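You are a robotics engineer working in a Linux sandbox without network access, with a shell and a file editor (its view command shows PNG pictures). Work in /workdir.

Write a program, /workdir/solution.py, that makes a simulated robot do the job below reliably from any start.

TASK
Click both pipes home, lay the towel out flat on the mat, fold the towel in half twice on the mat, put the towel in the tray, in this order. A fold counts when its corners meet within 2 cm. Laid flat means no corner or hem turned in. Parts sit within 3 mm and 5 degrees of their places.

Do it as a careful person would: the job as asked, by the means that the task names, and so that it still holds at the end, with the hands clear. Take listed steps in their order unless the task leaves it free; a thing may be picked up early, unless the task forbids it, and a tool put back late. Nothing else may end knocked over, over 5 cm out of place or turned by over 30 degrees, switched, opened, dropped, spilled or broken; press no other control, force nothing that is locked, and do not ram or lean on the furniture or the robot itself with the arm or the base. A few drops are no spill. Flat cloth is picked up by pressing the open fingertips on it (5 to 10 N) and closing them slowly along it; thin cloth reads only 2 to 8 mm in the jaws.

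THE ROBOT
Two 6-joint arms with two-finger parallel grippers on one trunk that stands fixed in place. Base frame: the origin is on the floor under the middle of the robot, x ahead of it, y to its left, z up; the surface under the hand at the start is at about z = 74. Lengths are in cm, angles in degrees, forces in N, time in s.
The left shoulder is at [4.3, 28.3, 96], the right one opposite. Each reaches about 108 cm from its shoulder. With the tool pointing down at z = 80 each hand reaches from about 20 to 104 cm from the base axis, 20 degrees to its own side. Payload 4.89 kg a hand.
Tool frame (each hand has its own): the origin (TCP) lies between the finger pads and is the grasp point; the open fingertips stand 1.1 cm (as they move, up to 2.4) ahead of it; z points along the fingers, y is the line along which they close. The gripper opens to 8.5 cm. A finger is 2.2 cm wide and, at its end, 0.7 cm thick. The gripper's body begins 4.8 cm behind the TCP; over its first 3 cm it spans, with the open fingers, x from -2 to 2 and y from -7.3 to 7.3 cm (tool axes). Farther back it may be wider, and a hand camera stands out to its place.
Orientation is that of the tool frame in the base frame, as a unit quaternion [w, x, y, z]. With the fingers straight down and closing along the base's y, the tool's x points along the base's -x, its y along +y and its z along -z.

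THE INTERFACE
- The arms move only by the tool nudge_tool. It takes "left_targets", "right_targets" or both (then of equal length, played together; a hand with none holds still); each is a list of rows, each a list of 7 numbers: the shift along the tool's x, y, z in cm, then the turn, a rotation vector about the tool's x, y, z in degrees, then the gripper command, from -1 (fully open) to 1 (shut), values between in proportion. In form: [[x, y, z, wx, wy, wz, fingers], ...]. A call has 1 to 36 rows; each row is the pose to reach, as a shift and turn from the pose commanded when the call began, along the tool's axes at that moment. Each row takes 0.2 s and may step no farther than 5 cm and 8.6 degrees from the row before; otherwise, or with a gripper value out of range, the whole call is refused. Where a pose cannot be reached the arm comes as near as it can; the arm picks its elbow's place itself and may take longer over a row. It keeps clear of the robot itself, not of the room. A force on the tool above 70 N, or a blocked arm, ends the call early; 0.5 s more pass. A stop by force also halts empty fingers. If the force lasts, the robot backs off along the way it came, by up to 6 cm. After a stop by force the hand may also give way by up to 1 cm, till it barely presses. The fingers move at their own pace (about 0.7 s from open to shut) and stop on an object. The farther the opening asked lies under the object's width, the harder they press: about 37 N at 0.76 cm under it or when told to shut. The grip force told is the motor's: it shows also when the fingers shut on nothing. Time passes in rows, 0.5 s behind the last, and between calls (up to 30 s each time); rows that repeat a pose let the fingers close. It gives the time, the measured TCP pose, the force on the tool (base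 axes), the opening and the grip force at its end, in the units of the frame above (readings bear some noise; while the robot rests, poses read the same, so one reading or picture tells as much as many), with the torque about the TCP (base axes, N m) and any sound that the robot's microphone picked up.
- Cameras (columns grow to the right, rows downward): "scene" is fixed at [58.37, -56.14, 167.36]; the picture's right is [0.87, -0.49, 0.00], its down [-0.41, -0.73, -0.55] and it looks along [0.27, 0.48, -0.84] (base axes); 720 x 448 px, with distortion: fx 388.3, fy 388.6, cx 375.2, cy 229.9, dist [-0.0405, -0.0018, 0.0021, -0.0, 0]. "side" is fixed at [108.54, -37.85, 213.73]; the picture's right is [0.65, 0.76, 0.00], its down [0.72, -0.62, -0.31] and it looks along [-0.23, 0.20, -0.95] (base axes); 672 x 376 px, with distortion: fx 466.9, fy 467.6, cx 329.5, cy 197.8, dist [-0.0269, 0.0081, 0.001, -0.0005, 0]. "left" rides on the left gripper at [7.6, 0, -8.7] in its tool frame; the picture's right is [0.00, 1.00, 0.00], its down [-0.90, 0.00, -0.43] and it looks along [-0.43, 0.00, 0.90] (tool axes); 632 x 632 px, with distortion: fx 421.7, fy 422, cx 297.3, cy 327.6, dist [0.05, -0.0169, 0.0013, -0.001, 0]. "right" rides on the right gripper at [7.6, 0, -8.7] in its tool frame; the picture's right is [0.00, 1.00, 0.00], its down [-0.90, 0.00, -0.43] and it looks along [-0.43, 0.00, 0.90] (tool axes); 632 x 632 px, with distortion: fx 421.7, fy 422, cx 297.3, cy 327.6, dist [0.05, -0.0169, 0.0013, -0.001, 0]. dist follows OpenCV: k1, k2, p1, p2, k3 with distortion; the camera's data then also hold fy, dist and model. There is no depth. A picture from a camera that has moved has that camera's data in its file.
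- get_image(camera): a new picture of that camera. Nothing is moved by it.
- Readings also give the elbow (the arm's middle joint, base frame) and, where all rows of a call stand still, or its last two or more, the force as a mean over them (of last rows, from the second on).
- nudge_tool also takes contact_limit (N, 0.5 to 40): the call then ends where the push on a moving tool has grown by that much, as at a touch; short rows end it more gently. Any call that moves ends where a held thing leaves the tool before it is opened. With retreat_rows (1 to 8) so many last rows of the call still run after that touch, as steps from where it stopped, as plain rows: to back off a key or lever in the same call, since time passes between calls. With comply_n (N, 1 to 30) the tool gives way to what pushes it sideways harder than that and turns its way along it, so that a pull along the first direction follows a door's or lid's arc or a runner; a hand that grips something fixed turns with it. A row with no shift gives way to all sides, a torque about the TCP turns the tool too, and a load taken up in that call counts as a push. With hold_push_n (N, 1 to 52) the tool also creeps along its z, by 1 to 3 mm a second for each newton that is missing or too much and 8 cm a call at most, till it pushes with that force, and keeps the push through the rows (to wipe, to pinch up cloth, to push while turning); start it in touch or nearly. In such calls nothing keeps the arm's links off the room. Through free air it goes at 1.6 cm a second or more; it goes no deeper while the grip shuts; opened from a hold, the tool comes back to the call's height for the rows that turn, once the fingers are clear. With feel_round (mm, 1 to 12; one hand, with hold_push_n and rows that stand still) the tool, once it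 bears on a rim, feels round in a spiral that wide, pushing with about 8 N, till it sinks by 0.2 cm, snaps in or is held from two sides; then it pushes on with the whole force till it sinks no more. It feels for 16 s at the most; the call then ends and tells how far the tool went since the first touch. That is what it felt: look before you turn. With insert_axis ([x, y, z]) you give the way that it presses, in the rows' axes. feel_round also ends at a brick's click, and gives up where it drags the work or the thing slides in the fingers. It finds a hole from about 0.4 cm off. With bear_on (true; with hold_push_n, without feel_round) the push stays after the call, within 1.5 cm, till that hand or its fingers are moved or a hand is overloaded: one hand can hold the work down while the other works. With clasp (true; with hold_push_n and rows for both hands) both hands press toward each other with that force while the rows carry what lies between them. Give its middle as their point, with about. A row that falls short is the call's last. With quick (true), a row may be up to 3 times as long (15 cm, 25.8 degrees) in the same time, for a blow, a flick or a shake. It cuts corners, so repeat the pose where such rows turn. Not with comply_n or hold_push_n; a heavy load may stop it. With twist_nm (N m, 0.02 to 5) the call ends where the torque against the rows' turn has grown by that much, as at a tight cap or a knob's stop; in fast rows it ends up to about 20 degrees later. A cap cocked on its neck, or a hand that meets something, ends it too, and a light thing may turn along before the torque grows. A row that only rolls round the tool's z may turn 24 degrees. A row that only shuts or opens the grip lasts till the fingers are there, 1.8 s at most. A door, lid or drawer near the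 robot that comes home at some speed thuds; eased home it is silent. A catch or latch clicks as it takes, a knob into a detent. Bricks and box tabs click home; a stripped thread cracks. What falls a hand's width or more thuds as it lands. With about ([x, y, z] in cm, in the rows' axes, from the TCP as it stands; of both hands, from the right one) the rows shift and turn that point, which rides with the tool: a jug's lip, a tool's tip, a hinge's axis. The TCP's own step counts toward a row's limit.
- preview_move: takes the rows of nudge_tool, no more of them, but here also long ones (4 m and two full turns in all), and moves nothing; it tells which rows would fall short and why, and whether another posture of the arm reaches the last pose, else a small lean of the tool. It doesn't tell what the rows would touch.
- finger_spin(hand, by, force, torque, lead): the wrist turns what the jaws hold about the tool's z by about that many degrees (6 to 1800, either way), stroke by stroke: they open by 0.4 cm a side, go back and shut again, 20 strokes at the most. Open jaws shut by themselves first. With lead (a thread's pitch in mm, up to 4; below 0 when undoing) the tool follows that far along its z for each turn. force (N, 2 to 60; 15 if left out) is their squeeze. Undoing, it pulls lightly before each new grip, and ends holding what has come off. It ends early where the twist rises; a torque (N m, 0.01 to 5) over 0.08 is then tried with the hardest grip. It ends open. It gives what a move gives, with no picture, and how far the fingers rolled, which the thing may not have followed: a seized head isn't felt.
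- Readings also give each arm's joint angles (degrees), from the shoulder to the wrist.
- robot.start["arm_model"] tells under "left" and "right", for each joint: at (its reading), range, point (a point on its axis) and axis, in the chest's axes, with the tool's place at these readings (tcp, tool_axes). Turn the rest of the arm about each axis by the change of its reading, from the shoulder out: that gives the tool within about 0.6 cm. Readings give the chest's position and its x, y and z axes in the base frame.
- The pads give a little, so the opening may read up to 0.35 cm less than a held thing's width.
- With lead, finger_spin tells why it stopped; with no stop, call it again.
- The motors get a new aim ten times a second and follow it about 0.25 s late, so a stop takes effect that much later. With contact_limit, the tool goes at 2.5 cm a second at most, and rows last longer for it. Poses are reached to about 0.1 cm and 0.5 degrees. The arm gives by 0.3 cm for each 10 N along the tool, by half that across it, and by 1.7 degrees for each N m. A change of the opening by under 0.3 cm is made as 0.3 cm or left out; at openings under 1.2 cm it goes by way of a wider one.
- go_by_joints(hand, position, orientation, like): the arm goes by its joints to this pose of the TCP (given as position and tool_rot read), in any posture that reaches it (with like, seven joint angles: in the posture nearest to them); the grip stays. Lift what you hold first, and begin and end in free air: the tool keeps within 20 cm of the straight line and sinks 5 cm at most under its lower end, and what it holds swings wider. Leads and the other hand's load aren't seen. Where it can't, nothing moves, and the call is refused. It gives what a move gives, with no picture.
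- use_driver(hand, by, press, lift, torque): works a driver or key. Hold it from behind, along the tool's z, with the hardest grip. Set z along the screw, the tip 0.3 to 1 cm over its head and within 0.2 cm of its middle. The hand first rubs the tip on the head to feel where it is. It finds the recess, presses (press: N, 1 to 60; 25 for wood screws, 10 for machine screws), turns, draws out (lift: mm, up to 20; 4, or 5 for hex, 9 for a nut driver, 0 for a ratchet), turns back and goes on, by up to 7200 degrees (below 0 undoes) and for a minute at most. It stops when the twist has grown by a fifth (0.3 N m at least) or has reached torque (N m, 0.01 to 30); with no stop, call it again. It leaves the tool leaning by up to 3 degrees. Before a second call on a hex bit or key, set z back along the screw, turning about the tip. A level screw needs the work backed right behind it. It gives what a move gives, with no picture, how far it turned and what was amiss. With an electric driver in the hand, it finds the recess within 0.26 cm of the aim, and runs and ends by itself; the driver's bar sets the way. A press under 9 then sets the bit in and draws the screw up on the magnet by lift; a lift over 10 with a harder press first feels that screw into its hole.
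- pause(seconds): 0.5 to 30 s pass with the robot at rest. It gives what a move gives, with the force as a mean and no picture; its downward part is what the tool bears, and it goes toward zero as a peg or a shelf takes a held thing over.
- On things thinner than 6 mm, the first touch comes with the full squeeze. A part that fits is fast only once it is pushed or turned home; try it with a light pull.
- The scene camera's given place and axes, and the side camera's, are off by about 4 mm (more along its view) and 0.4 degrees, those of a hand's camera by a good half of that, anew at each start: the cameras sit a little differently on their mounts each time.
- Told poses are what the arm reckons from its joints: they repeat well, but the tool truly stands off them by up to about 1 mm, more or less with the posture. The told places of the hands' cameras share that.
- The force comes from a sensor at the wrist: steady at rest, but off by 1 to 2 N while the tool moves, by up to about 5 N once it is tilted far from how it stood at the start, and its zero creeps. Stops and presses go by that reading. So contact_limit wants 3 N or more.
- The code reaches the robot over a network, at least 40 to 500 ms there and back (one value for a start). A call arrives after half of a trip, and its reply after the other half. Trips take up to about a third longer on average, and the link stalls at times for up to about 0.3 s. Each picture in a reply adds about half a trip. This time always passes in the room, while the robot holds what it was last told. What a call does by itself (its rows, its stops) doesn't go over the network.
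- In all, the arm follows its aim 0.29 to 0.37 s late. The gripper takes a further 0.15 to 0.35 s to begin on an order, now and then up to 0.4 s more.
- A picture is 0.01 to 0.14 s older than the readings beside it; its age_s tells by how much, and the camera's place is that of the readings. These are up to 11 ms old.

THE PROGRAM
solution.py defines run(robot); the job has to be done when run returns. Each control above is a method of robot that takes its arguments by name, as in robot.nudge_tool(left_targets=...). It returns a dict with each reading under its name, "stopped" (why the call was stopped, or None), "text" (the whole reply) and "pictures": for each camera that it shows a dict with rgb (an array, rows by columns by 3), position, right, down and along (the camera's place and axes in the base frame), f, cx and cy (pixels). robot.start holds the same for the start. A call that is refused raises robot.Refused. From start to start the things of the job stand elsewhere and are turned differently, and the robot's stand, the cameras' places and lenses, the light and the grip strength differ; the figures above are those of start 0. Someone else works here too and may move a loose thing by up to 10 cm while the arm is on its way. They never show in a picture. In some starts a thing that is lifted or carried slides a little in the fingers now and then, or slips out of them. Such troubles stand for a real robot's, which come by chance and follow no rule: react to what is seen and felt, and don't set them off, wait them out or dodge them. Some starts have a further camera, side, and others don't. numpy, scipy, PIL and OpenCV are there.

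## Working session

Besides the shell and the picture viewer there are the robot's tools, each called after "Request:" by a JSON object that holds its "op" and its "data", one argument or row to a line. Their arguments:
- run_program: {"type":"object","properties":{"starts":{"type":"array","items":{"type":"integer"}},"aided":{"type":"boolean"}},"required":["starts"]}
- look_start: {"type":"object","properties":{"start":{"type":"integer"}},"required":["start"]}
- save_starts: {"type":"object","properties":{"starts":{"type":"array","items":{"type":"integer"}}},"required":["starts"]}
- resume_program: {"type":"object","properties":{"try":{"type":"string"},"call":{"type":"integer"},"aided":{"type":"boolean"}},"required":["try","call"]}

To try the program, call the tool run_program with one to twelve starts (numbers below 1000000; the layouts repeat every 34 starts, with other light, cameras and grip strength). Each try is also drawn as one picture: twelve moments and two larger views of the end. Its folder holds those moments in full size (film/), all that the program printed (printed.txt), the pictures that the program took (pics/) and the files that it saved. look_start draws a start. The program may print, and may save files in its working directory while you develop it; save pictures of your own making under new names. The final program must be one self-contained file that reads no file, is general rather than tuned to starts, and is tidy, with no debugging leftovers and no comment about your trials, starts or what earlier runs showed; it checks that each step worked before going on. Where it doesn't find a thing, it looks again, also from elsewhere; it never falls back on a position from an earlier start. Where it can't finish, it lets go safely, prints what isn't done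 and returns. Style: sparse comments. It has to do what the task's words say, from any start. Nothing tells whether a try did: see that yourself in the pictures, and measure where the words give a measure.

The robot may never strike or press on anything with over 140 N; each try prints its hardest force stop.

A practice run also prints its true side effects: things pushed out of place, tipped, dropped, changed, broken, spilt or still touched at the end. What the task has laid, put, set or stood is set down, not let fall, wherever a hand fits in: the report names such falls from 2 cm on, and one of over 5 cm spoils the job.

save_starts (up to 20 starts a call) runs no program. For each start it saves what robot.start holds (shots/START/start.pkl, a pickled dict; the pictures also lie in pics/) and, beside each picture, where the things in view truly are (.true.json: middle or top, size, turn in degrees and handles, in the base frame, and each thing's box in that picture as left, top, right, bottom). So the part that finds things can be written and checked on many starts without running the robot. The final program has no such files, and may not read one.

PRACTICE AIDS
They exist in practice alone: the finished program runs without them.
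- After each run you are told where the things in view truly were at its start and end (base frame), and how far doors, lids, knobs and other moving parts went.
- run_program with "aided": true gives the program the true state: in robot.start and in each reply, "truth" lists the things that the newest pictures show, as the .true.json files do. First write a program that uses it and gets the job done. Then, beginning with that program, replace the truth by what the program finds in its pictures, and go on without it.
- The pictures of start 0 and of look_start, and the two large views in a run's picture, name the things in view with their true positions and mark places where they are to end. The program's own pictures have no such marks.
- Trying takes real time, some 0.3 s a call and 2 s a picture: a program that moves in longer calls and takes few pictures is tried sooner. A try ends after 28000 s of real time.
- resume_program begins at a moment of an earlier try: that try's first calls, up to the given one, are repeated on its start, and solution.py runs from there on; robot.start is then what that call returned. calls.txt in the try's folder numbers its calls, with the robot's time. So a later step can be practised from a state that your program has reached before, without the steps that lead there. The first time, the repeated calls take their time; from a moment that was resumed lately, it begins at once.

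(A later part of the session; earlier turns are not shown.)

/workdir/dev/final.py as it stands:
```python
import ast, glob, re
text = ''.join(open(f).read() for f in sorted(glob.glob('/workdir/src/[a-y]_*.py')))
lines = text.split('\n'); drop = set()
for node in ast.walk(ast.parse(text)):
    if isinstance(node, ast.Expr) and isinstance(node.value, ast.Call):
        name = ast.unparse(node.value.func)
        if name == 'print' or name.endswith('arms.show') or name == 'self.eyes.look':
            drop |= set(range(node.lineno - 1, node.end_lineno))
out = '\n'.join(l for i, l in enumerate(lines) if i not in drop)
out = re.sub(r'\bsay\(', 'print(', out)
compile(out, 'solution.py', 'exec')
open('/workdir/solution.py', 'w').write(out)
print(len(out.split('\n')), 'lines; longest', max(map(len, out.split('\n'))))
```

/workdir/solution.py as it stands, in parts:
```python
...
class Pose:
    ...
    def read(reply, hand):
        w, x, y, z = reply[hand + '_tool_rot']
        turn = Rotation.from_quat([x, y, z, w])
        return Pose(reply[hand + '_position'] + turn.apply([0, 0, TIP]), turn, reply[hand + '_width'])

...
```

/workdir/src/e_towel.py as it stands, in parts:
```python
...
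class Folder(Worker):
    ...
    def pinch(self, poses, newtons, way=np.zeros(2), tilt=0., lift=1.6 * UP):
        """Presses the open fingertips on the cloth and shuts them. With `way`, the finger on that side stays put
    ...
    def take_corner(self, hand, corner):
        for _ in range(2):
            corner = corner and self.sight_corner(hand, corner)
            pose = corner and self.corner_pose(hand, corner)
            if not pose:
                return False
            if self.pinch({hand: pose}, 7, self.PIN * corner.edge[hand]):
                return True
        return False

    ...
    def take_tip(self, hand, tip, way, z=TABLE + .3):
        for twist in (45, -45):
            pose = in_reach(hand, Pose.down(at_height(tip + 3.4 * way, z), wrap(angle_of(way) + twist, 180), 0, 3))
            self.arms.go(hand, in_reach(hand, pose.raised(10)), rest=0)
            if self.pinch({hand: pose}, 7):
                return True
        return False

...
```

```bash
cd /workdir && cat src/a_motion.py src/c_pipes.py
```

```text
"""Click two pipes into a tray, lay out a towel, fold it twice and put it in the tray. Lengths in cm."""
from itertools import combinations

import cv2
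import numpy as np
from scipy.ndimage import gaussian_filter1d, maximum_filter1d, minimum_filter1d
from scipy.optimize import least_squares
from scipy.spatial.transform import Rotation

HANDS = ('left', 'right')
SIDE = {'left': 1, 'right': -1}
OTHER = {'left': 'right', 'right': 'left'}
UP = np.array([0., 0., 1.])
TIP = 2.4
WIDE = 8.5

TABLE = 74.0
MAT = TABLE + .3
TRAY_FLOOR, TRAY_RIM = TABLE + .4, TABLE + 2.8
PIPE_RADIUS, PIPE_BORE, PIPE_LENGTH, PIPE_TOP = 1.1, .85, 4., TABLE + 4.6
SOCKET_RADIUS, SOCKET_TOP, SOCKET_SPACING = 1.4, TABLE + 2.1, 10.
SOCKETS_TO_BASIN = 13.9
TOWEL, MAT_SIZE = 29., 39.


class GiveUp(Exception):
    pass


# ---------------------------------------------------------------- geometry

def length(v):
    return float(np.linalg.norm(v))


def unit(v):
    return np.asarray(v, float) / max(length(v), 1e-9)


def heading(degrees):
    return np.array([np.cos(np.radians(degrees)), np.sin(np.radians(degrees))])


def angle_of(v):
    return float(np.degrees(np.arctan2(v[1], v[0])))


def wrap(degrees, period=360):
    return (degrees + period / 2) % period - period / 2


def left_of(v):
    return np.array([-v[1], v[0]])


def at_height(xy, z):
    return np.array([xy[0], xy[1], z], float)


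def nearest(places, to, within):
    best = min(places, key=lambda p: length(p - to), default=None)
    return best if best is not None and length(best - to) < within else None


class Pose:
    """Where the shut fingertips would be, how the tool is turned, and the opening."""

    def __init__(self, tip, turn, gap):
        self.tip, self.turn, self.gap = np.array(tip, float), turn, float(gap)

    @staticmethod
    def down(tip, yaw=0., pitch=0., gap=WIDE):
        return Pose(tip, Rotation.from_euler('yz', [180 - pitch, yaw], degrees=True), gap)

    @staticmethod
    def read(reply, hand):
        w, x, y, z = reply[hand + '_tool_rot']
        turn = Rotation.from_quat([x, y, z, w])
        return Pose(reply[hand + '_position'] + turn.apply([0, 0, TIP]), turn, reply[hand + '_width'])

    def but(self, shift=(0, 0, 0), lean=(0, 0), tip=None, gap=None):
        """The same pose shifted, or with the fingers pointing `lean` degrees along a level direction."""
        tilt = Rotation.from_rotvec([lean[1], -lean[0], 0], degrees=True)
        tip = self.tip if tip is None else np.array(tip, float)
        return Pose(tip + shift, tilt * self.turn, self.gap if gap is None else gap)

    def raised(self, by):
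        return self.but(shift=(0, 0, by))

    def towards(self, other, share):
        turn = Rotation.from_rotvec((other.turn * self.turn.inv()).as_rotvec() * share) * self.turn
        return Pose(self.tip + (other.tip - self.tip) * share, turn, self.gap + (other.gap - self.gap) * share)

    @property
    def along(self):
        return self.turn.apply([0, 0, 1])

    @property
    def tcp(self):
        return self.tip - TIP * self.along


def each(poses, **changes):
    return {hand: pose.but(**changes) for hand, pose in poses.items()}


def arm_base(hand):
    return np.array([6., 42. * SIDE[hand], 96.])


def spare_reach(hand, pose):
    """How much farther the arm could stretch at this pose."""
    wrist = pose.tcp - 24.2 * pose.along - arm_base(hand)
    offset = 13.4 * SIDE[hand]
    swing = np.degrees(np.arcsin(np.clip(offset / length(wrist[:2]), -1, 1)))
    across = np.cross(UP, at_height(heading(angle_of(wrist) + swing), 0))
    return 81.7 - length(wrist + offset * across - 10 * unit(np.cross(pose.along, across)))


def in_reach(hand, pose):
    """The pose, with the fingers pointing outward as far as the reach calls for."""
    outward = unit(pose.tip[:2] - arm_base(hand)[:2])
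    options = [pose.but(lean=extra * outward) for extra in range(0, 50, 2)]
    return next((p for p in options if spare_reach(hand, p) >= 1.5), options[-1])


# ---------------------------------------------------------------- arms

class Arms:
    """Moves the hands through poses given in the base frame."""

    def __init__(self, robot):
        self.robot, self.reply = robot, robot.start
        self.pose = {hand: self.actual(hand) for hand in HANDS}
        self.clicks = 0

    def actual(self, hand):
        return Pose.read(self.reply, hand)

    def width(self, hand):
        return self.reply[hand + '_width']

    def force(self, hand):
        return np.array(self.reply.get(hand + '_mean force', self.reply[hand + '_wrist_force']))

    def adopt(self, hand):
        self.pose[hand] = self.actual(hand).but(gap=self.pose[hand].gap)

    def play(self, rows, **options):
        """Sends one pose a row; tells whether the last one was reached without a stop."""
        for first in range(0, len(next(iter(rows.values()))), 36):
            part = {hand: poses[first:first + 36] for hand, poses in rows.items()}
            targets = {}
            for hand, poses in part.items():
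                origin, back = self.pose[hand].tcp, self.pose[hand].turn.inv()
                targets[hand + '_targets'] = [
                    [*back.apply(p.tcp - origin).tolist(), *(back * p.turn).as_rotvec(degrees=True).tolist(),
                     float(np.clip(1 - 2 * p.gap / WIDE, -1, 1))] for p in poses]
            self.reply = self.robot.nudge_tool(**targets, **options)
            self.clicks += any(word in str(self.reply.get('heard')) for word in ('snap', 'click'))
            arrived = not self.reply['stopped']
            for hand, poses in part.items():
                self.pose[hand] = poses[-1]
                miss = length(self.actual(hand).tip - poses[-1].tip)
                twist = np.degrees((self.actual(hand).turn * poses[-1].turn.inv()).magnitude())
                if 'hold_push_n' not in options and (miss > 1.5 or twist > 6):
                    arrived = False
                if not arrived or miss > .25 or 'hold_push_n' in options:
                    self.adopt(hand)
            if not arrived:
                return False
        return True

    def move(self, *goals, step=4.5, rows=1, rest=1, **options):
        """Goes straight through the goals, each a pose for one or both hands."""
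        last = {hand: self.pose[hand] for hand in goals[0]}
        path = {hand: [] for hand in last}
        for goal in goals:
            count = rows
            for hand, pose in goal.items():
                turn = np.degrees((pose.turn * last[hand].turn.inv()).magnitude())
                count = max(count, length(pose.tip - last[hand].tip) / step, turn / 7.5)
            count = int(np.ceil(count - 1e-6))
            for hand, pose in goal.items():
                path[hand] += [last[hand].towards(pose, (i + 1) / count) for i in range(count)]
            last = goal
        return self.play({hand: poses + poses[-1:] * rest for hand, poses in path.items()}, **options)

    def go(self, hand, *way, **options):
        return self.move(*[{hand: pose} for pose in way], **options)

    def settle(self, hand, *way, **options):
        """Goes there and takes out what is left of the error."""
        self.go(hand, *way, **options)
        if length(self.actual(hand).tip - way[-1].tip) > .08:
            self.adopt(hand)
            self.go(hand, way[-1])

    def downward(self, hands):
        return np.mean([self.pose[hand].turn.inv().apply(-UP) for hand in hands], 0).tolist()

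    def push(self, hands, newtons, rows=3, **options):
        here = {hand: self.pose[hand] for hand in hands}
        self.move(here, rows=rows, rest=0, hold_push_n=newtons, insert_axis=self.downward(hands), **options)

    def lift_clear(self, height):
        low = [hand for hand in HANDS if self.pose[hand].tip[2] < height - 1]
        if low:
            self.move({h: in_reach(h, self.pose[h].raised(height - self.pose[h].tip[2])) for h in low}, rest=0)


PARK = {hand: Pose.down((64, 38 * SIDE[hand], 98)) for hand in HANDS}


# ---------------------------------------------------------------- pipes

class Worker:
    def __init__(self, arms, eyes):
        self.arms, self.eyes = arms, eyes

    def view_from(self, hand, pose):
        self.arms.go(hand, in_reach(hand, pose))
        return self.eyes.look(hand)


class PipeFitter(Worker):
    HAND = 'right'
    LOOKOUTS = [(74, -22, 104), (76, -42, 104), (76, 0, 106), (86, -30, 108), (64, -30, 106)]
    GRIP_HEIGHT = PIPE_TOP - 1.9
    GAP = 4.4

    def survey(self):
        """Empty sockets, loose pipes and pipes that stand in a socket."""
        self.arms.lift_clear(86)
        sockets, loose, placed = [], [], []
        for place in self.LOOKOUTS:
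            view = self.view_from(self.HAND, Pose.down(place))
            if not view:
                continue
            sockets += [s for s in view.sockets() if nearest(sockets, s, 3) is None]
            for pipe in view.pipes():
                if nearest(loose + placed, pipe, 2) is None:
                    (placed if view.in_socket(pipe) else loose).append(pipe)
            if len(sockets) + len(placed) >= 2 and len(loose) + len(placed) >= 2:
                break
        print('survey', np.round(sockets, 2).tolist(), np.round(loose, 2).tolist(), np.round(placed, 2).tolist())
        return sockets, loose, placed

    def calibrate(self, middle):
        spots = [(-45, 10), (0, 15), (45, 10)]
        views = [self.view_from(self.HAND, Pose.down(at_height(middle, PIPE_TOP + rise), yaw)) for yaw, rise in spots]
        self.eyes.calibrate(self.HAND, views)
        print('mount', np.round(self.eyes.mount[self.HAND], 2))

    def grip_pose(self, pipe):
        options = [Pose.down(at_height(pipe, self.GRIP_HEIGHT), 0, pitch, self.GAP) for pitch in range(0, 36, 3)]
        pose = next((p for p in options if spare_reach(self.HAND, p.raised(6)) > 1.5), options[-1])
        return pose.but(shift=at_height(.9 * pose.along[:2], 1.1 * length(pose.along[:2])))

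    def take(self, pipe):
        """Takes an upright pipe; gives the way from the fingertips to its top, or None."""
        arms, hand = self.arms, self.HAND
        way = [self.grip_pose(pipe).raised(10)]
        for _ in range(4):
            arms.go(hand, *way, self.grip_pose(pipe).raised(5))
            seen = nearest(self.eyes.look(hand).pipes(), pipe, 3)
            print(' pipe', np.round(pipe, 2), None if seen is None else np.round(seen, 2))
            if seen is None:
                return None
            moved, pipe, way = length(seen - pipe), seen, []
            if moved < .8:
                break
        grip = self.grip_pose(pipe)
        arms.settle(hand, grip.raised(3), grip, step=1.5)
        offset = at_height(pipe, PIPE_TOP) - arms.actual(hand).tip
        arms.go(hand, grip.but(gap=0), rest=2)
        arms.show('gripped')
        arms.go(hand, grip.but(gap=0).raised(2), grip.but(gap=0).raised(5.5), step=1.2)
        arms.show('lifted')
        if abs(arms.width(hand) - 2 * PIPE_RADIUS) > .4:
            arms.go(hand, arms.pose[hand].but(gap=self.GAP), rest=2)
            return None
        return offset * (1, 0, 1)

    def insert(self, socket, offset):
        """Carries the held pipe to the socket and presses it home; tells whether it clicked."""
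        arms, hand = self.arms, self.HAND
        held = arms.pose[hand]
        over = lambda place, rise: held.but(tip=at_height(place, PIPE_TOP + rise) - offset)
        for _ in range(4):
            arms.go(hand, over(socket + (3, 0), 5.5), step=2.5)
            seen = nearest(self.eyes.look(hand).sockets(), socket, 4)
            print(' socket', np.round(socket, 2), None if seen is None else np.round(seen, 2))
            if seen is None:
                return False
            moved, socket = length(seen - socket), seen
            if moved < .8:
                break
        arms.settle(hand, over(socket, 5), over(socket, 2.1), step=2)
        self.eyes.look(hand)
        arms.show('over')
        clicks = arms.clicks
        arms.go(hand, over(socket, -.6), step=.4, rest=0, contact_limit=5)
        arms.show('touch')
        if arms.actual(hand).tip[2] > over(socket, .6).tip[2]:
            arms.push([hand], 10, feel_round=5)
            arms.show('felt')
        for newtons in (15, 25, 35):
            if arms.clicks > clicks:
                break
            arms.push([hand], newtons, rows=5)
            arms.show('pushed')
        arms.go(hand, arms.pose[hand].but(gap=self.GAP), rest=2)
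        arms.go(hand, arms.pose[hand].raised(7), step=2)
        return arms.clicks > clicks

    def press_home(self, pipe):
        """Presses on a pipe that stands in its socket; tells whether it sits at its full depth."""
        arms, hand = self.arms, self.HAND
        top = Pose.down(at_height(pipe, PIPE_TOP), gap=0)
        arms.go(hand, top.raised(8).but(gap=self.GAP))
        pipe = nearest(self.eyes.look(hand).pipes(), pipe, 2)
        if pipe is None:
            return False
        top = top.but(tip=at_height(pipe, PIPE_TOP))
        arms.go(hand, top.raised(8), top.raised(3), rest=2)
        arms.go(hand, top.raised(-1), step=.4, rest=0, contact_limit=5)
        clicks = arms.clicks
        arms.push([hand], 35, rows=6)
        arms.show('pressed home')
        home = arms.clicks > clicks or arms.actual(hand).tip[2] < PIPE_TOP - .05
        arms.go(hand, arms.pose[hand].raised(7), step=2)
        return home

    def run(self):
        """Clicks both pipes home; gives the place of the tray's basin."""
        sockets, loose, placed = self.survey()
        if sockets:
            self.calibrate(np.mean(sockets + loose, 0))
        home = set()
        for _ in range(8):
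            basin = basin_of(sockets + placed)
            if basin is None:
                raise GiveUp('the sockets of the tray are not in sight')
            side = lambda place: bool((place - basin[0]) @ heading(basin[1] + 90) > 0)
            home &= {side(pipe) for pipe in placed}
            unsure = [pipe for pipe in placed if side(pipe) not in home]
            if len(home) == 2:
                return basin
            if unsure:
                place = unsure[0]
                clicked = self.press_home(place)
            elif sockets and loose:
                place = max(sockets, key=lambda socket: socket[1])
                offset = self.take(max(loose, key=lambda pipe: pipe[1]))
                clicked = offset is not None and self.insert(place, offset)
            else:
                raise GiveUp('no upright pipe is in sight')
            if clicked:
                home.add(side(place))
            sockets, loose, placed = self.survey()
        raise GiveUp('a pipe does not click home')
```

```bash
cd /workdir && python3 - <<'E'
p='src/e_towel.py'
s=open(p).read()
s=s.replace("    PIN = 1\n","")
s=s.replace("self.pinch({hand: pose}, 7, self.PIN * corner.edge[hand])","self.pinch({hand: pose}, 7)")
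open(p,'w').write(s)
E
grep -n "PIN\b" src/*.py; rm -rf /tmp/src_100; cp -r src /tmp/src_100; python3 dev/final.py; cp solution.py /tmp/solution_100.py; cat dev/b.sh dev/mk.sh dev/hook.py; dev/b.sh dev/none.py 1100; wc -l solution.py
```

```text
1389 lines; longest 145
#!/bin/bash
cd /workdir; dev/mk.sh ${2:-2400} src/[a-y]_*.py dev/hook.py $1
#!/bin/bash
# usage: mk.sh seconds files...
w=$1; shift
( echo "WATCH=$w"; cat /workdir/dev/dog.py; cat "$@" ) > /workdir/solution.py
python3 -m py_compile /workdir/solution.py && ! grep -n "while " /workdir/solution.py | grep -v '#' | grep -E "^\s*[0-9]+:\s*while "

def _show(s, tag=''):
    l = s.reply
    print(tag, 't', l['clock'], *[f"| {h[0]} {np.round(s.actual(h).tip,2).tolist()} F{l[h+'_wrist_force']} w{l[h+'_width']}" for h in HANDS if s.pose[h].tip[2] < 97], l.get('heard') or '', l.get('stopped') or '')
Arms.show = _show
_look = Eyes.look
_seen = {}
def _spy(self, hand):
    get = self.robot.get_image
    class R:
        def get_image(_, **k):
            r = get(**k); self.last = r; return r
    real, self.robot = self.robot, R()
    try: v = _look(self, hand)
    finally: self.robot = real
    out = []; n = {}
    for t in self.last.get('truth', []):
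        n[t['name']] = n.get(t['name'], 0) + 1
        if t['name'] == 'towel':
            C = np.array(t['own_corners']); d = (t['own_corners'], 'top', t['top_z'], 'D', [round(length(C[i] - C[j]), 1) for i, j in ((0,1),(1,2),(2,3),(3,0),(0,2),(1,3))])
        else: d = (t.get('centre') or t.get('top'), t.get('tilt'), t.get('yaw'))
        key = (t['name'], str(d))
        if key not in _seen: out.append(f"{t['name']} {d}")
        _seen[key] = 1
    if out: print('      TRUTH', self.arms.reply['clock'], ' ; '.join(out))
    return v
Eyes.look = _spy
_play = Arms.play
def _play2(self, rows, **o):
    t0 = self.reply['clock']
    ok = _play(self, rows, **o)
    if 'hold_push_n' in o and len(next(iter(rows.values()))) > 6:
        odd = [l for l in self.reply['text'].split('\n') if not l.startswith(('left_', 'right_', 'clock', 'chest')) and l.strip()]
        print('   PUSHROWS', len(next(iter(rows.values()))), 'dt', round(self.reply['clock'] - t0, 1), {h: (np.round(self.actual(h).tip - p[-1].tip, 2).tolist(), self.width(h), self.force(h).tolist()) for h, p in rows.items()}, odd)
    if not ok and 'as much as was asked' not in str(self.reply['stopped']): print('   NOT ARRIVED', self.reply['clock'], self.reply['stopped'], {h: np.round(self.actual(h).tip - p[-1].tip, 1).tolist() for h, p in rows.items()})
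    if not ok and not self.reply["stopped"]: print("   TEXT", self.reply["text"][:400].replace("\n", " | "))
    if self.reply.get('heard'): print('   HEARD', self.reply['clock'], self.reply['heard'])
    return ok
Arms.play = _play2
1472 solution.py
```

Request:
{"op": "run_program", "data": {
  "starts": [167,168,169,170,171,172,173,174,175,176,177,178],
  "aided": true
}}

```text
start 167: the program ran to its end; ended at 340 s after 188 calls; force stops 0; side effects: none; picture: runs/100_start167/film.png
truly, at the start (base frame, cm): overflow pipe middle [95.2, -25.7, 76.6], turned 171.0 degrees; overflow pipe middle [94.2, -32.6, 76.6], turned 171.0 degrees; towel middle [77.6, 34.7, 75.7], its own corners [[74.4, 43.0, 74.1], [81.9, 38.4, 74.1], [79.9, 20.9, 74.5], [66.4, 36.3, 74.2]], 32% lying open; mat top [79.0, 1.7, 74.3], turned -90.0 degrees; wet tray top [73.1, -32.8, 74.4], turned -90.0 degrees
truly, at the end (base frame, cm): overflow pipe middle [87.0, -27.8, 76.4], turned 170.0 degrees; overflow pipe middle [87.0, -37.8, 76.4], turned 171.0 degrees; towel middle [73.3, -33.8, 74.8], its own corners [[79.4, -40.9, 74.6], [79.9, -41.1, 74.8], [79.3, -41.5, 75.0], [79.9, -40.7, 74.5]], 26% lying open; mat top [79.0, 1.7, 74.3], turned -90.0 degrees; wet tray top [73.2, -32.8, 74.4], turned -90.0 degrees; tray middle [76.0, -32.8, 75.4], turned -90.0 degrees; pipe holder middle [94.7, -29.1, 74.8], turned -99.0 degrees; leaflet middle [109.9, -33.8, 87.3], turned -91.0 degrees

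start 168: the program ran to its end; ended at 296 s after 162 calls; force stops 0; side effects: none; picture: runs/100_start168/film.png
truly, at the start (base frame, cm): overflow pipe middle [96.1, -30.5, 76.6], turned 165.0 degrees; overflow pipe middle [94.3, -37.3, 76.6], turned 165.0 degrees; towel middle [77.6, 34.7, 75.7], its own corners [[74.4, 43.0, 74.1], [81.9, 38.4, 74.1], [79.9, 20.9, 74.5], [66.4, 36.3, 74.2]], 32% lying open; mat top [79.0, 1.7, 74.3], turned -90.0 degrees; wet tray top [73.1, -32.8, 74.4], turned -90.0 degrees; tray middle [76.0, -32.8, 75.4], turned -90.0 degrees; pipe holder middle [95.2, -33.9, 74.8], turned -105.0 degrees
truly, at the end (base frame, cm): overflow pipe middle [87.0, -27.8, 76.4], turned 166.0 degrees; overflow pipe middle [87.0, -37.8, 76.4], turned 166.0 degrees; towel middle [73.1, -33.3, 74.9], its own corners [[79.2, -40.6, 74.7], [79.7, -40.6, 74.9], [79.2, -40.7, 75.0], [79.2, -40.8, 74.5]], 26% lying open; mat top [79.0, 1.7, 74.3], turned -90.0 degrees; wet tray top [73.2, -32.8, 74.4], turned -90.0 degrees; tray middle [76.0, -32.8, 75.4], turned -90.0 degrees; pipe holder middle [95.2, -33.9, 74.8], turned -105.0 degrees

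start 169: the program ran to its end; ended at 299 s after 152 calls; force stops 0; side effects: none; picture: runs/100_start169/film.png
truly, at the start (base frame, cm): overflow pipe middle [94.6, -24.5, 76.6], turned -178.0 degrees; overflow pipe middle [94.8, -31.5, 76.6], turned -178.0 degrees; towel middle [77.6, 34.7, 75.7], its own corners [[74.4, 43.0, 74.1], [81.9, 38.4, 74.1], [79.9, 20.9, 74.5], [66.4, 36.3, 74.2]], 32% lying open; mat top [79.0, 1.7, 74.3], turned -90.0 degrees; wet tray top [73.1, -32.8, 74.4], turned -90.0 degrees; tray middle [76.0, -32.8, 75.4], turned -90.0 degrees; pipe holder middle [94.7, -28.0, 74.8], turned -88.0 degrees
truly, at the end (base frame, cm): overflow pipe middle [87.0, -27.7, 76.4], turned -178.0 degrees; overflow pipe middle [87.0, -37.7, 76.4], turned -178.0 degrees; towel middle [73.4, -33.5, 74.9], its own corners [[78.9, -41.2, 74.6], [79.8, -41.1, 74.6], [79.1, -41.5, 74.8], [79.3, -40.9, 74.5]], 26% lying open; mat top [79.0, 1.7, 74.3], turned -90.0 degrees; wet tray top [73.1, -32.8, 74.4], turned -90.0 degrees; tray middle [76.0, -32.7, 75.4], turned -90.0 degrees; pipe holder middle [94.7, -28.0, 74.8], turned -88.0 degrees

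start 170: the program ran to its end; ended at 295 s after 155 calls; force stops 0; side effects: none; picture: runs/100_start170/film.png
truly, at the start (base frame, cm): overflow pipe middle [94.2, -23.0, 76.6], turned 177.0 degrees; overflow pipe middle [93.8, -30.0, 76.6], turned 177.0 degrees; towel middle [77.6, 34.7, 75.7], its own corners [[74.4, 43.0, 74.1], [81.9, 38.4, 74.1], [79.9, 20.9, 74.5], [66.4, 36.3, 74.2]], 32% lying open; mat top [79.0, 1.7, 74.3], turned -90.0 degrees; wet tray top [73.1, -32.8, 74.4], turned -90.0 degrees; tray middle [76.0, -32.8, 75.4], turned -90.0 degrees; pipe holder middle [94.0, -26.5, 74.8], turned -93.0 degrees
truly, at the end (base frame, cm): overflow pipe middle [87.0, -27.9, 76.4], turned 176.0 degrees; overflow pipe middle [87.0, -37.9, 76.4], turned 177.0 degrees; towel middle [74.0, -33.6, 75.0], its own corners [[79.8, -41.3, 74.6], [79.7, -41.5, 74.7], [79.2, -41.8, 74.8], [80.0, -41.2, 74.5]], 26% lying open; mat top [79.0, 1.7, 74.3], turned -90.0 degrees; wet tray top [73.2, -32.9, 74.4], turned -90.0 degrees; tray middle [76.0, -32.9, 75.4], turned -90.0 degrees; pipe holder middle [94.0, -26.6, 74.8], turned -93.0 degrees

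start 171: the program ran to its end; ended at 277 s after 153 calls; force stops 0; side effects: none; picture: runs/100_start171/film.png
truly, at the start (base frame, cm): overflow pipe middle [95.9, -28.2, 76.6], turned 179.0 degrees; overflow pipe middle [95.7, -35.2, 76.6], turned 179.0 degrees; towel middle [77.6, 34.7, 75.7], its own corners [[74.4, 43.0, 74.1], [81.9, 38.4, 74.1], [79.9, 20.9, 74.5], [66.4, 36.4, 74.2]], 32% lying open; mat top [79.0, 1.7, 74.3], turned -90.0 degrees; wet tray top [73.2, -32.8, 74.4], turned -90.0 degrees; tray middle [76.0, -32.8, 75.4], turned -90.0 degrees
truly, at the end (base frame, cm): overflow pipe middle [87.0, -27.9, 76.4], turned 179.0 degrees; overflow pipe middle [87.0, -37.9, 76.4], turned 179.0 degrees; towel middle [73.9, -32.9, 74.8], its own corners [[79.3, -41.2, 74.7], [79.6, -40.9, 74.9], [78.2, -41.7, 74.8], [79.4, -41.2, 74.5]], 27% lying open; mat top [79.0, 1.7, 74.3], turned -90.0 degrees; wet tray top [73.2, -32.9, 74.4], turned -90.0 degrees; tray middle [76.0, -32.9, 75.4], turned -90.0 degrees; pipe holder middle [95.8, -31.7, 74.8], turned -91.0 degrees

start 172: the program ran to its end; ended at 291 s after 152 calls; force stops 0; side effects: none; picture: runs/100_start172/film.png
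truly, at the start (base frame, cm): overflow pipe middle [96.7, -25.8, 76.6], turned 174.0 degrees; overflow pipe middle [96.0, -32.8, 76.6], turned 174.0 degrees; towel middle [77.6, 34.7, 75.7], its own corners [[74.4, 43.0, 74.1], [81.9, 38.4, 74.1], [79.9, 20.9, 74.5], [66.4, 36.3, 74.2]], 32% lying open; mat top [79.0, 1.7, 74.3], turned -90.0 degrees; wet tray top [73.1, -32.8, 74.4], turned -90.0 degrees; tray middle [76.0, -32.8, 75.4], turned -90.0 degrees
truly, at the end (base frame, cm): overflow pipe middle [87.2, -28.0, 76.4], turned 174.0 degrees; overflow pipe middle [87.2, -38.0, 76.4], turned 174.0 degrees; towel middle [73.8, -33.4, 74.8], its own corners [[80.0, -40.7, 74.7], [80.2, -40.9, 74.8], [80.0, -41.0, 75.1], [80.1, -41.0, 74.5]], 26% lying open; mat top [79.0, 1.7, 74.3], turned -90.0 degrees; wet tray top [73.3, -32.9, 74.4], turned -90.0 degrees; tray middle [76.2, -32.9, 75.4], turned -90.0 degrees; pipe holder middle [96.3, -29.3, 74.8], turned -96.0 degrees

start 173: the program ran to its end; ended at 348 s after 158 calls; force stops 0; side effects: none; picture: runs/100_start173/film.png
truly, at the start (base frame, cm): overflow pipe middle [97.4, -27.2, 76.6], turned 170.0 degrees; overflow pipe middle [96.2, -34.1, 76.6], turned 170.0 degrees; towel middle [77.6, 34.7, 75.7], its own corners [[74.4, 43.0, 74.1], [81.9, 38.4, 74.1], [79.9, 20.9, 74.5], [66.4, 36.3, 74.2]], 32% lying open; mat top [79.0, 1.7, 74.3], turned -90.0 degrees; wet tray top [73.1, -32.8, 74.4], turned -90.0 degrees
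truly, at the end (base frame, cm): overflow pipe middle [87.1, -27.9, 76.4], turned 170.0 degrees; overflow pipe middle [87.1, -37.9, 76.4], turned 170.0 degrees; towel middle [73.1, -33.5, 74.9], its own corners [[79.2, -40.9, 74.6], [79.6, -40.8, 74.8], [79.1, -41.1, 74.8], [79.2, -40.8, 74.5]], 26% lying open; mat top [79.0, 1.7, 74.3], turned -90.0 degrees; wet tray top [73.2, -32.9, 74.4], turned -90.0 degrees; tray middle [76.1, -32.9, 75.4], turned -90.0 degrees; pipe holder middle [96.8, -30.6, 74.8], turned -100.0 degrees; leaflet middle [111.8, -33.5, 87.3], turned -91.0 degrees

start 174: the program did not end by itself; ended at 681 s after 360 calls; force stops 0; side effects: wick is still touched; picture: runs/100_start174/film.png
truly, at the start (base frame, cm): overflow pipe middle [94.6, -25.7, 76.6], turned 178.0 degrees; overflow pipe middle [94.4, -32.7, 76.6], turned 178.0 degrees; towel middle [77.6, 34.7, 75.7], its own corners [[74.4, 43.0, 74.1], [81.9, 38.4, 74.1], [79.9, 20.9, 74.5], [66.4, 36.3, 74.2]], 32% lying open; mat top [79.0, 1.7, 74.3], turned -90.0 degrees; wet tray top [73.1, -32.8, 74.4], turned -90.0 degrees; tray middle [76.0, -32.8, 75.4], turned -90.0 degrees; pipe holder middle [94.5, -29.2, 74.8], turned -92.0 degrees
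truly, at the end (base frame, cm): overflow pipe middle [87.1, -28.0, 76.4], turned 178.0 degrees; overflow pipe middle [87.0, -38.0, 76.4], turned 178.0 degrees; towel middle [81.4, 3.9, 74.8], its own corners [[66.2, 4.1, 74.4], [85.6, 19.7, 74.4], [71.4, 5.7, 74.5], [87.1, -11.9, 74.4]], 49% lying open; mat top [79.0, 1.7, 74.3], turned -90.0 degrees; wet tray top [73.2, -32.9, 74.4], turned -90.0 degrees; tray middle [76.1, -33.0, 75.4], turned -90.0 degrees; pipe holder middle [94.5, -29.2, 74.8], turned -92.0 degrees
WATCHDOG

start 175: the program did not end by itself; ended at 559 s after 269 calls; force stops 0; side effects: wick is still touched; picture: runs/100_start175/film.png
truly, at the start (base frame, cm): overflow pipe middle [94.8, -26.8, 76.6], turned 176.0 degrees; overflow pipe middle [94.4, -33.8, 76.6], turned 176.0 degrees; towel middle [77.6, 34.7, 75.7], its own corners [[74.4, 43.0, 74.1], [81.9, 38.4, 74.1], [79.9, 20.9, 74.5], [66.4, 36.4, 74.2]], 32% lying open; mat top [79.0, 1.7, 74.3], turned -90.0 degrees; wet tray top [73.2, -32.8, 74.4], turned -90.0 degrees; tray middle [76.0, -32.8, 75.4], turned -90.0 degrees
truly, at the end (base frame, cm): overflow pipe middle [87.1, -27.8, 76.4], turned 176.0 degrees; overflow pipe middle [87.1, -37.8, 76.4], turned 176.0 degrees; towel middle [81.4, 12.2, 75.3], its own corners [[76.6, 31.3, 74.1], [77.9, 4.4, 77.6], [79.6, 7.3, 74.4], [75.9, 3.5, 77.0]], 34% lying open; mat top [79.0, 1.7, 74.3], turned -90.0 degrees; wet tray top [73.2, -32.8, 74.4], turned -90.0 degrees; tray middle [76.1, -32.8, 75.4], turned -90.0 degrees; pipe holder middle [94.6, -30.3, 74.8], turned -94.0 degrees
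WATCHDOG

start 176: the program ran to its end; ended at 299 s after 151 calls; force stops 0; side effects: none; picture: runs/100_start176/film.png
truly, at the start (base frame, cm): overflow pipe middle [95.6, -23.8, 76.6], turned 175.0 degrees; overflow pipe middle [95.0, -30.8, 76.6], turned 175.0 degrees; towel middle [77.6, 34.7, 75.7], its own corners [[74.4, 43.0, 74.1], [81.9, 38.4, 74.1], [79.9, 20.9, 74.5], [66.4, 36.3, 74.2]], 32% lying open; mat top [79.0, 1.7, 74.3], turned -90.0 degrees; wet tray top [73.1, -32.8, 74.4], turned -90.0 degrees; tray middle [76.0, -32.8, 75.4], turned -90.0 degrees
truly, at the end (base frame, cm): overflow pipe middle [87.1, -28.0, 76.4], turned 174.0 degrees; overflow pipe middle [87.0, -38.0, 76.4], turned 174.0 degrees; towel middle [73.5, -33.4, 74.8], its own corners [[79.6, -40.7, 74.7], [79.6, -41.0, 74.8], [79.1, -41.4, 74.8], [79.6, -40.8, 74.5]], 26% lying open; mat top [79.0, 1.7, 74.3], turned -90.0 degrees; wet tray top [73.2, -32.9, 74.4], turned -90.0 degrees; tray middle [76.0, -32.9, 75.4], turned -90.0 degrees; pipe holder middle [95.3, -27.3, 74.8], turned -95.0 degrees; leaflet middle [112.0, -27.6, 87.3], turned -97.0 degrees

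start 177: the program ran to its end; ended at 411 s after 213 calls; force stops 0; side effects: none; picture: runs/100_start177/film.png
truly, at the start (base frame, cm): overflow pipe middle [95.0, -28.1, 76.6], turned 178.0 degrees; overflow pipe middle [94.8, -35.1, 76.6], turned 178.0 degrees; towel middle [77.6, 34.7, 75.7], its own corners [[74.4, 43.0, 74.1], [81.9, 38.4, 74.1], [79.9, 20.9, 74.5], [66.4, 36.3, 74.2]], 32% lying open; mat top [79.0, 1.7, 74.3], turned -90.0 degrees; wet tray top [73.1, -32.8, 74.4], turned -90.0 degrees; tray middle [76.0, -32.8, 75.4], turned -90.0 degrees; pipe holder middle [94.9, -31.6, 74.8], turned -92.0 degrees
truly, at the end (base frame, cm): overflow pipe middle [87.0, -27.8, 76.4], turned 178.0 degrees; overflow pipe middle [87.0, -37.8, 76.4], turned 178.0 degrees; towel middle [73.8, -33.7, 74.8], its own corners [[79.6, -41.4, 74.6], [80.0, -41.3, 74.8], [79.3, -42.0, 75.0], [79.2, -41.6, 74.5]], 26% lying open; mat top [79.0, 1.7, 74.3], turned -90.0 degrees; wet tray top [73.1, -32.8, 74.4], turned -90.0 degrees; tray middle [76.0, -32.8, 75.4], turned -90.0 degrees; pipe holder middle [94.9, -31.6, 74.8], turned -92.0 degrees; leaflet middle [112.1, -18.8, 87.3], turned -86.0 degrees

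start 178: the program ran to its end; ended at 289 s after 152 calls; force stops 0; side effects: none; picture: runs/100_start178/film.png
truly, at the start (base frame, cm): overflow pipe middle [95.1, -24.3, 76.6], turned 175.0 degrees; overflow pipe middle [94.4, -31.3, 76.6], turned 175.0 degrees; towel middle [77.6, 34.7, 75.7], its own corners [[74.4, 43.0, 74.1], [81.9, 38.4, 74.1], [79.9, 20.9, 74.5], [66.4, 36.4, 74.2]], 32% lying open; mat top [79.0, 1.7, 74.3], turned -90.0 degrees; wet tray top [73.2, -32.8, 74.4], turned -90.0 degrees; tray middle [76.0, -32.8, 75.4], turned -90.0 degrees
truly, at the end (base frame, cm): overflow pipe middle [86.9, -27.8, 76.4], turned 174.0 degrees; overflow pipe middle [86.9, -37.8, 76.4], turned 174.0 degrees; towel middle [74.4, -34.7, 74.9], its own corners [[79.6, -42.9, 74.5], [79.4, -43.1, 74.6], [79.1, -43.0, 74.9], [80.2, -42.5, 74.5]], 26% lying open; mat top [79.0, 1.7, 74.3], turned -90.0 degrees; wet tray top [73.0, -32.8, 74.4], turned -90.0 degrees; tray middle [75.9, -32.8, 75.4], turned -90.0 degrees; pipe holder middle [94.7, -27.8, 74.8], turned -95.0 degrees; leaflet middle [110.3, -32.2, 87.3], turned -92.0 degrees
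```

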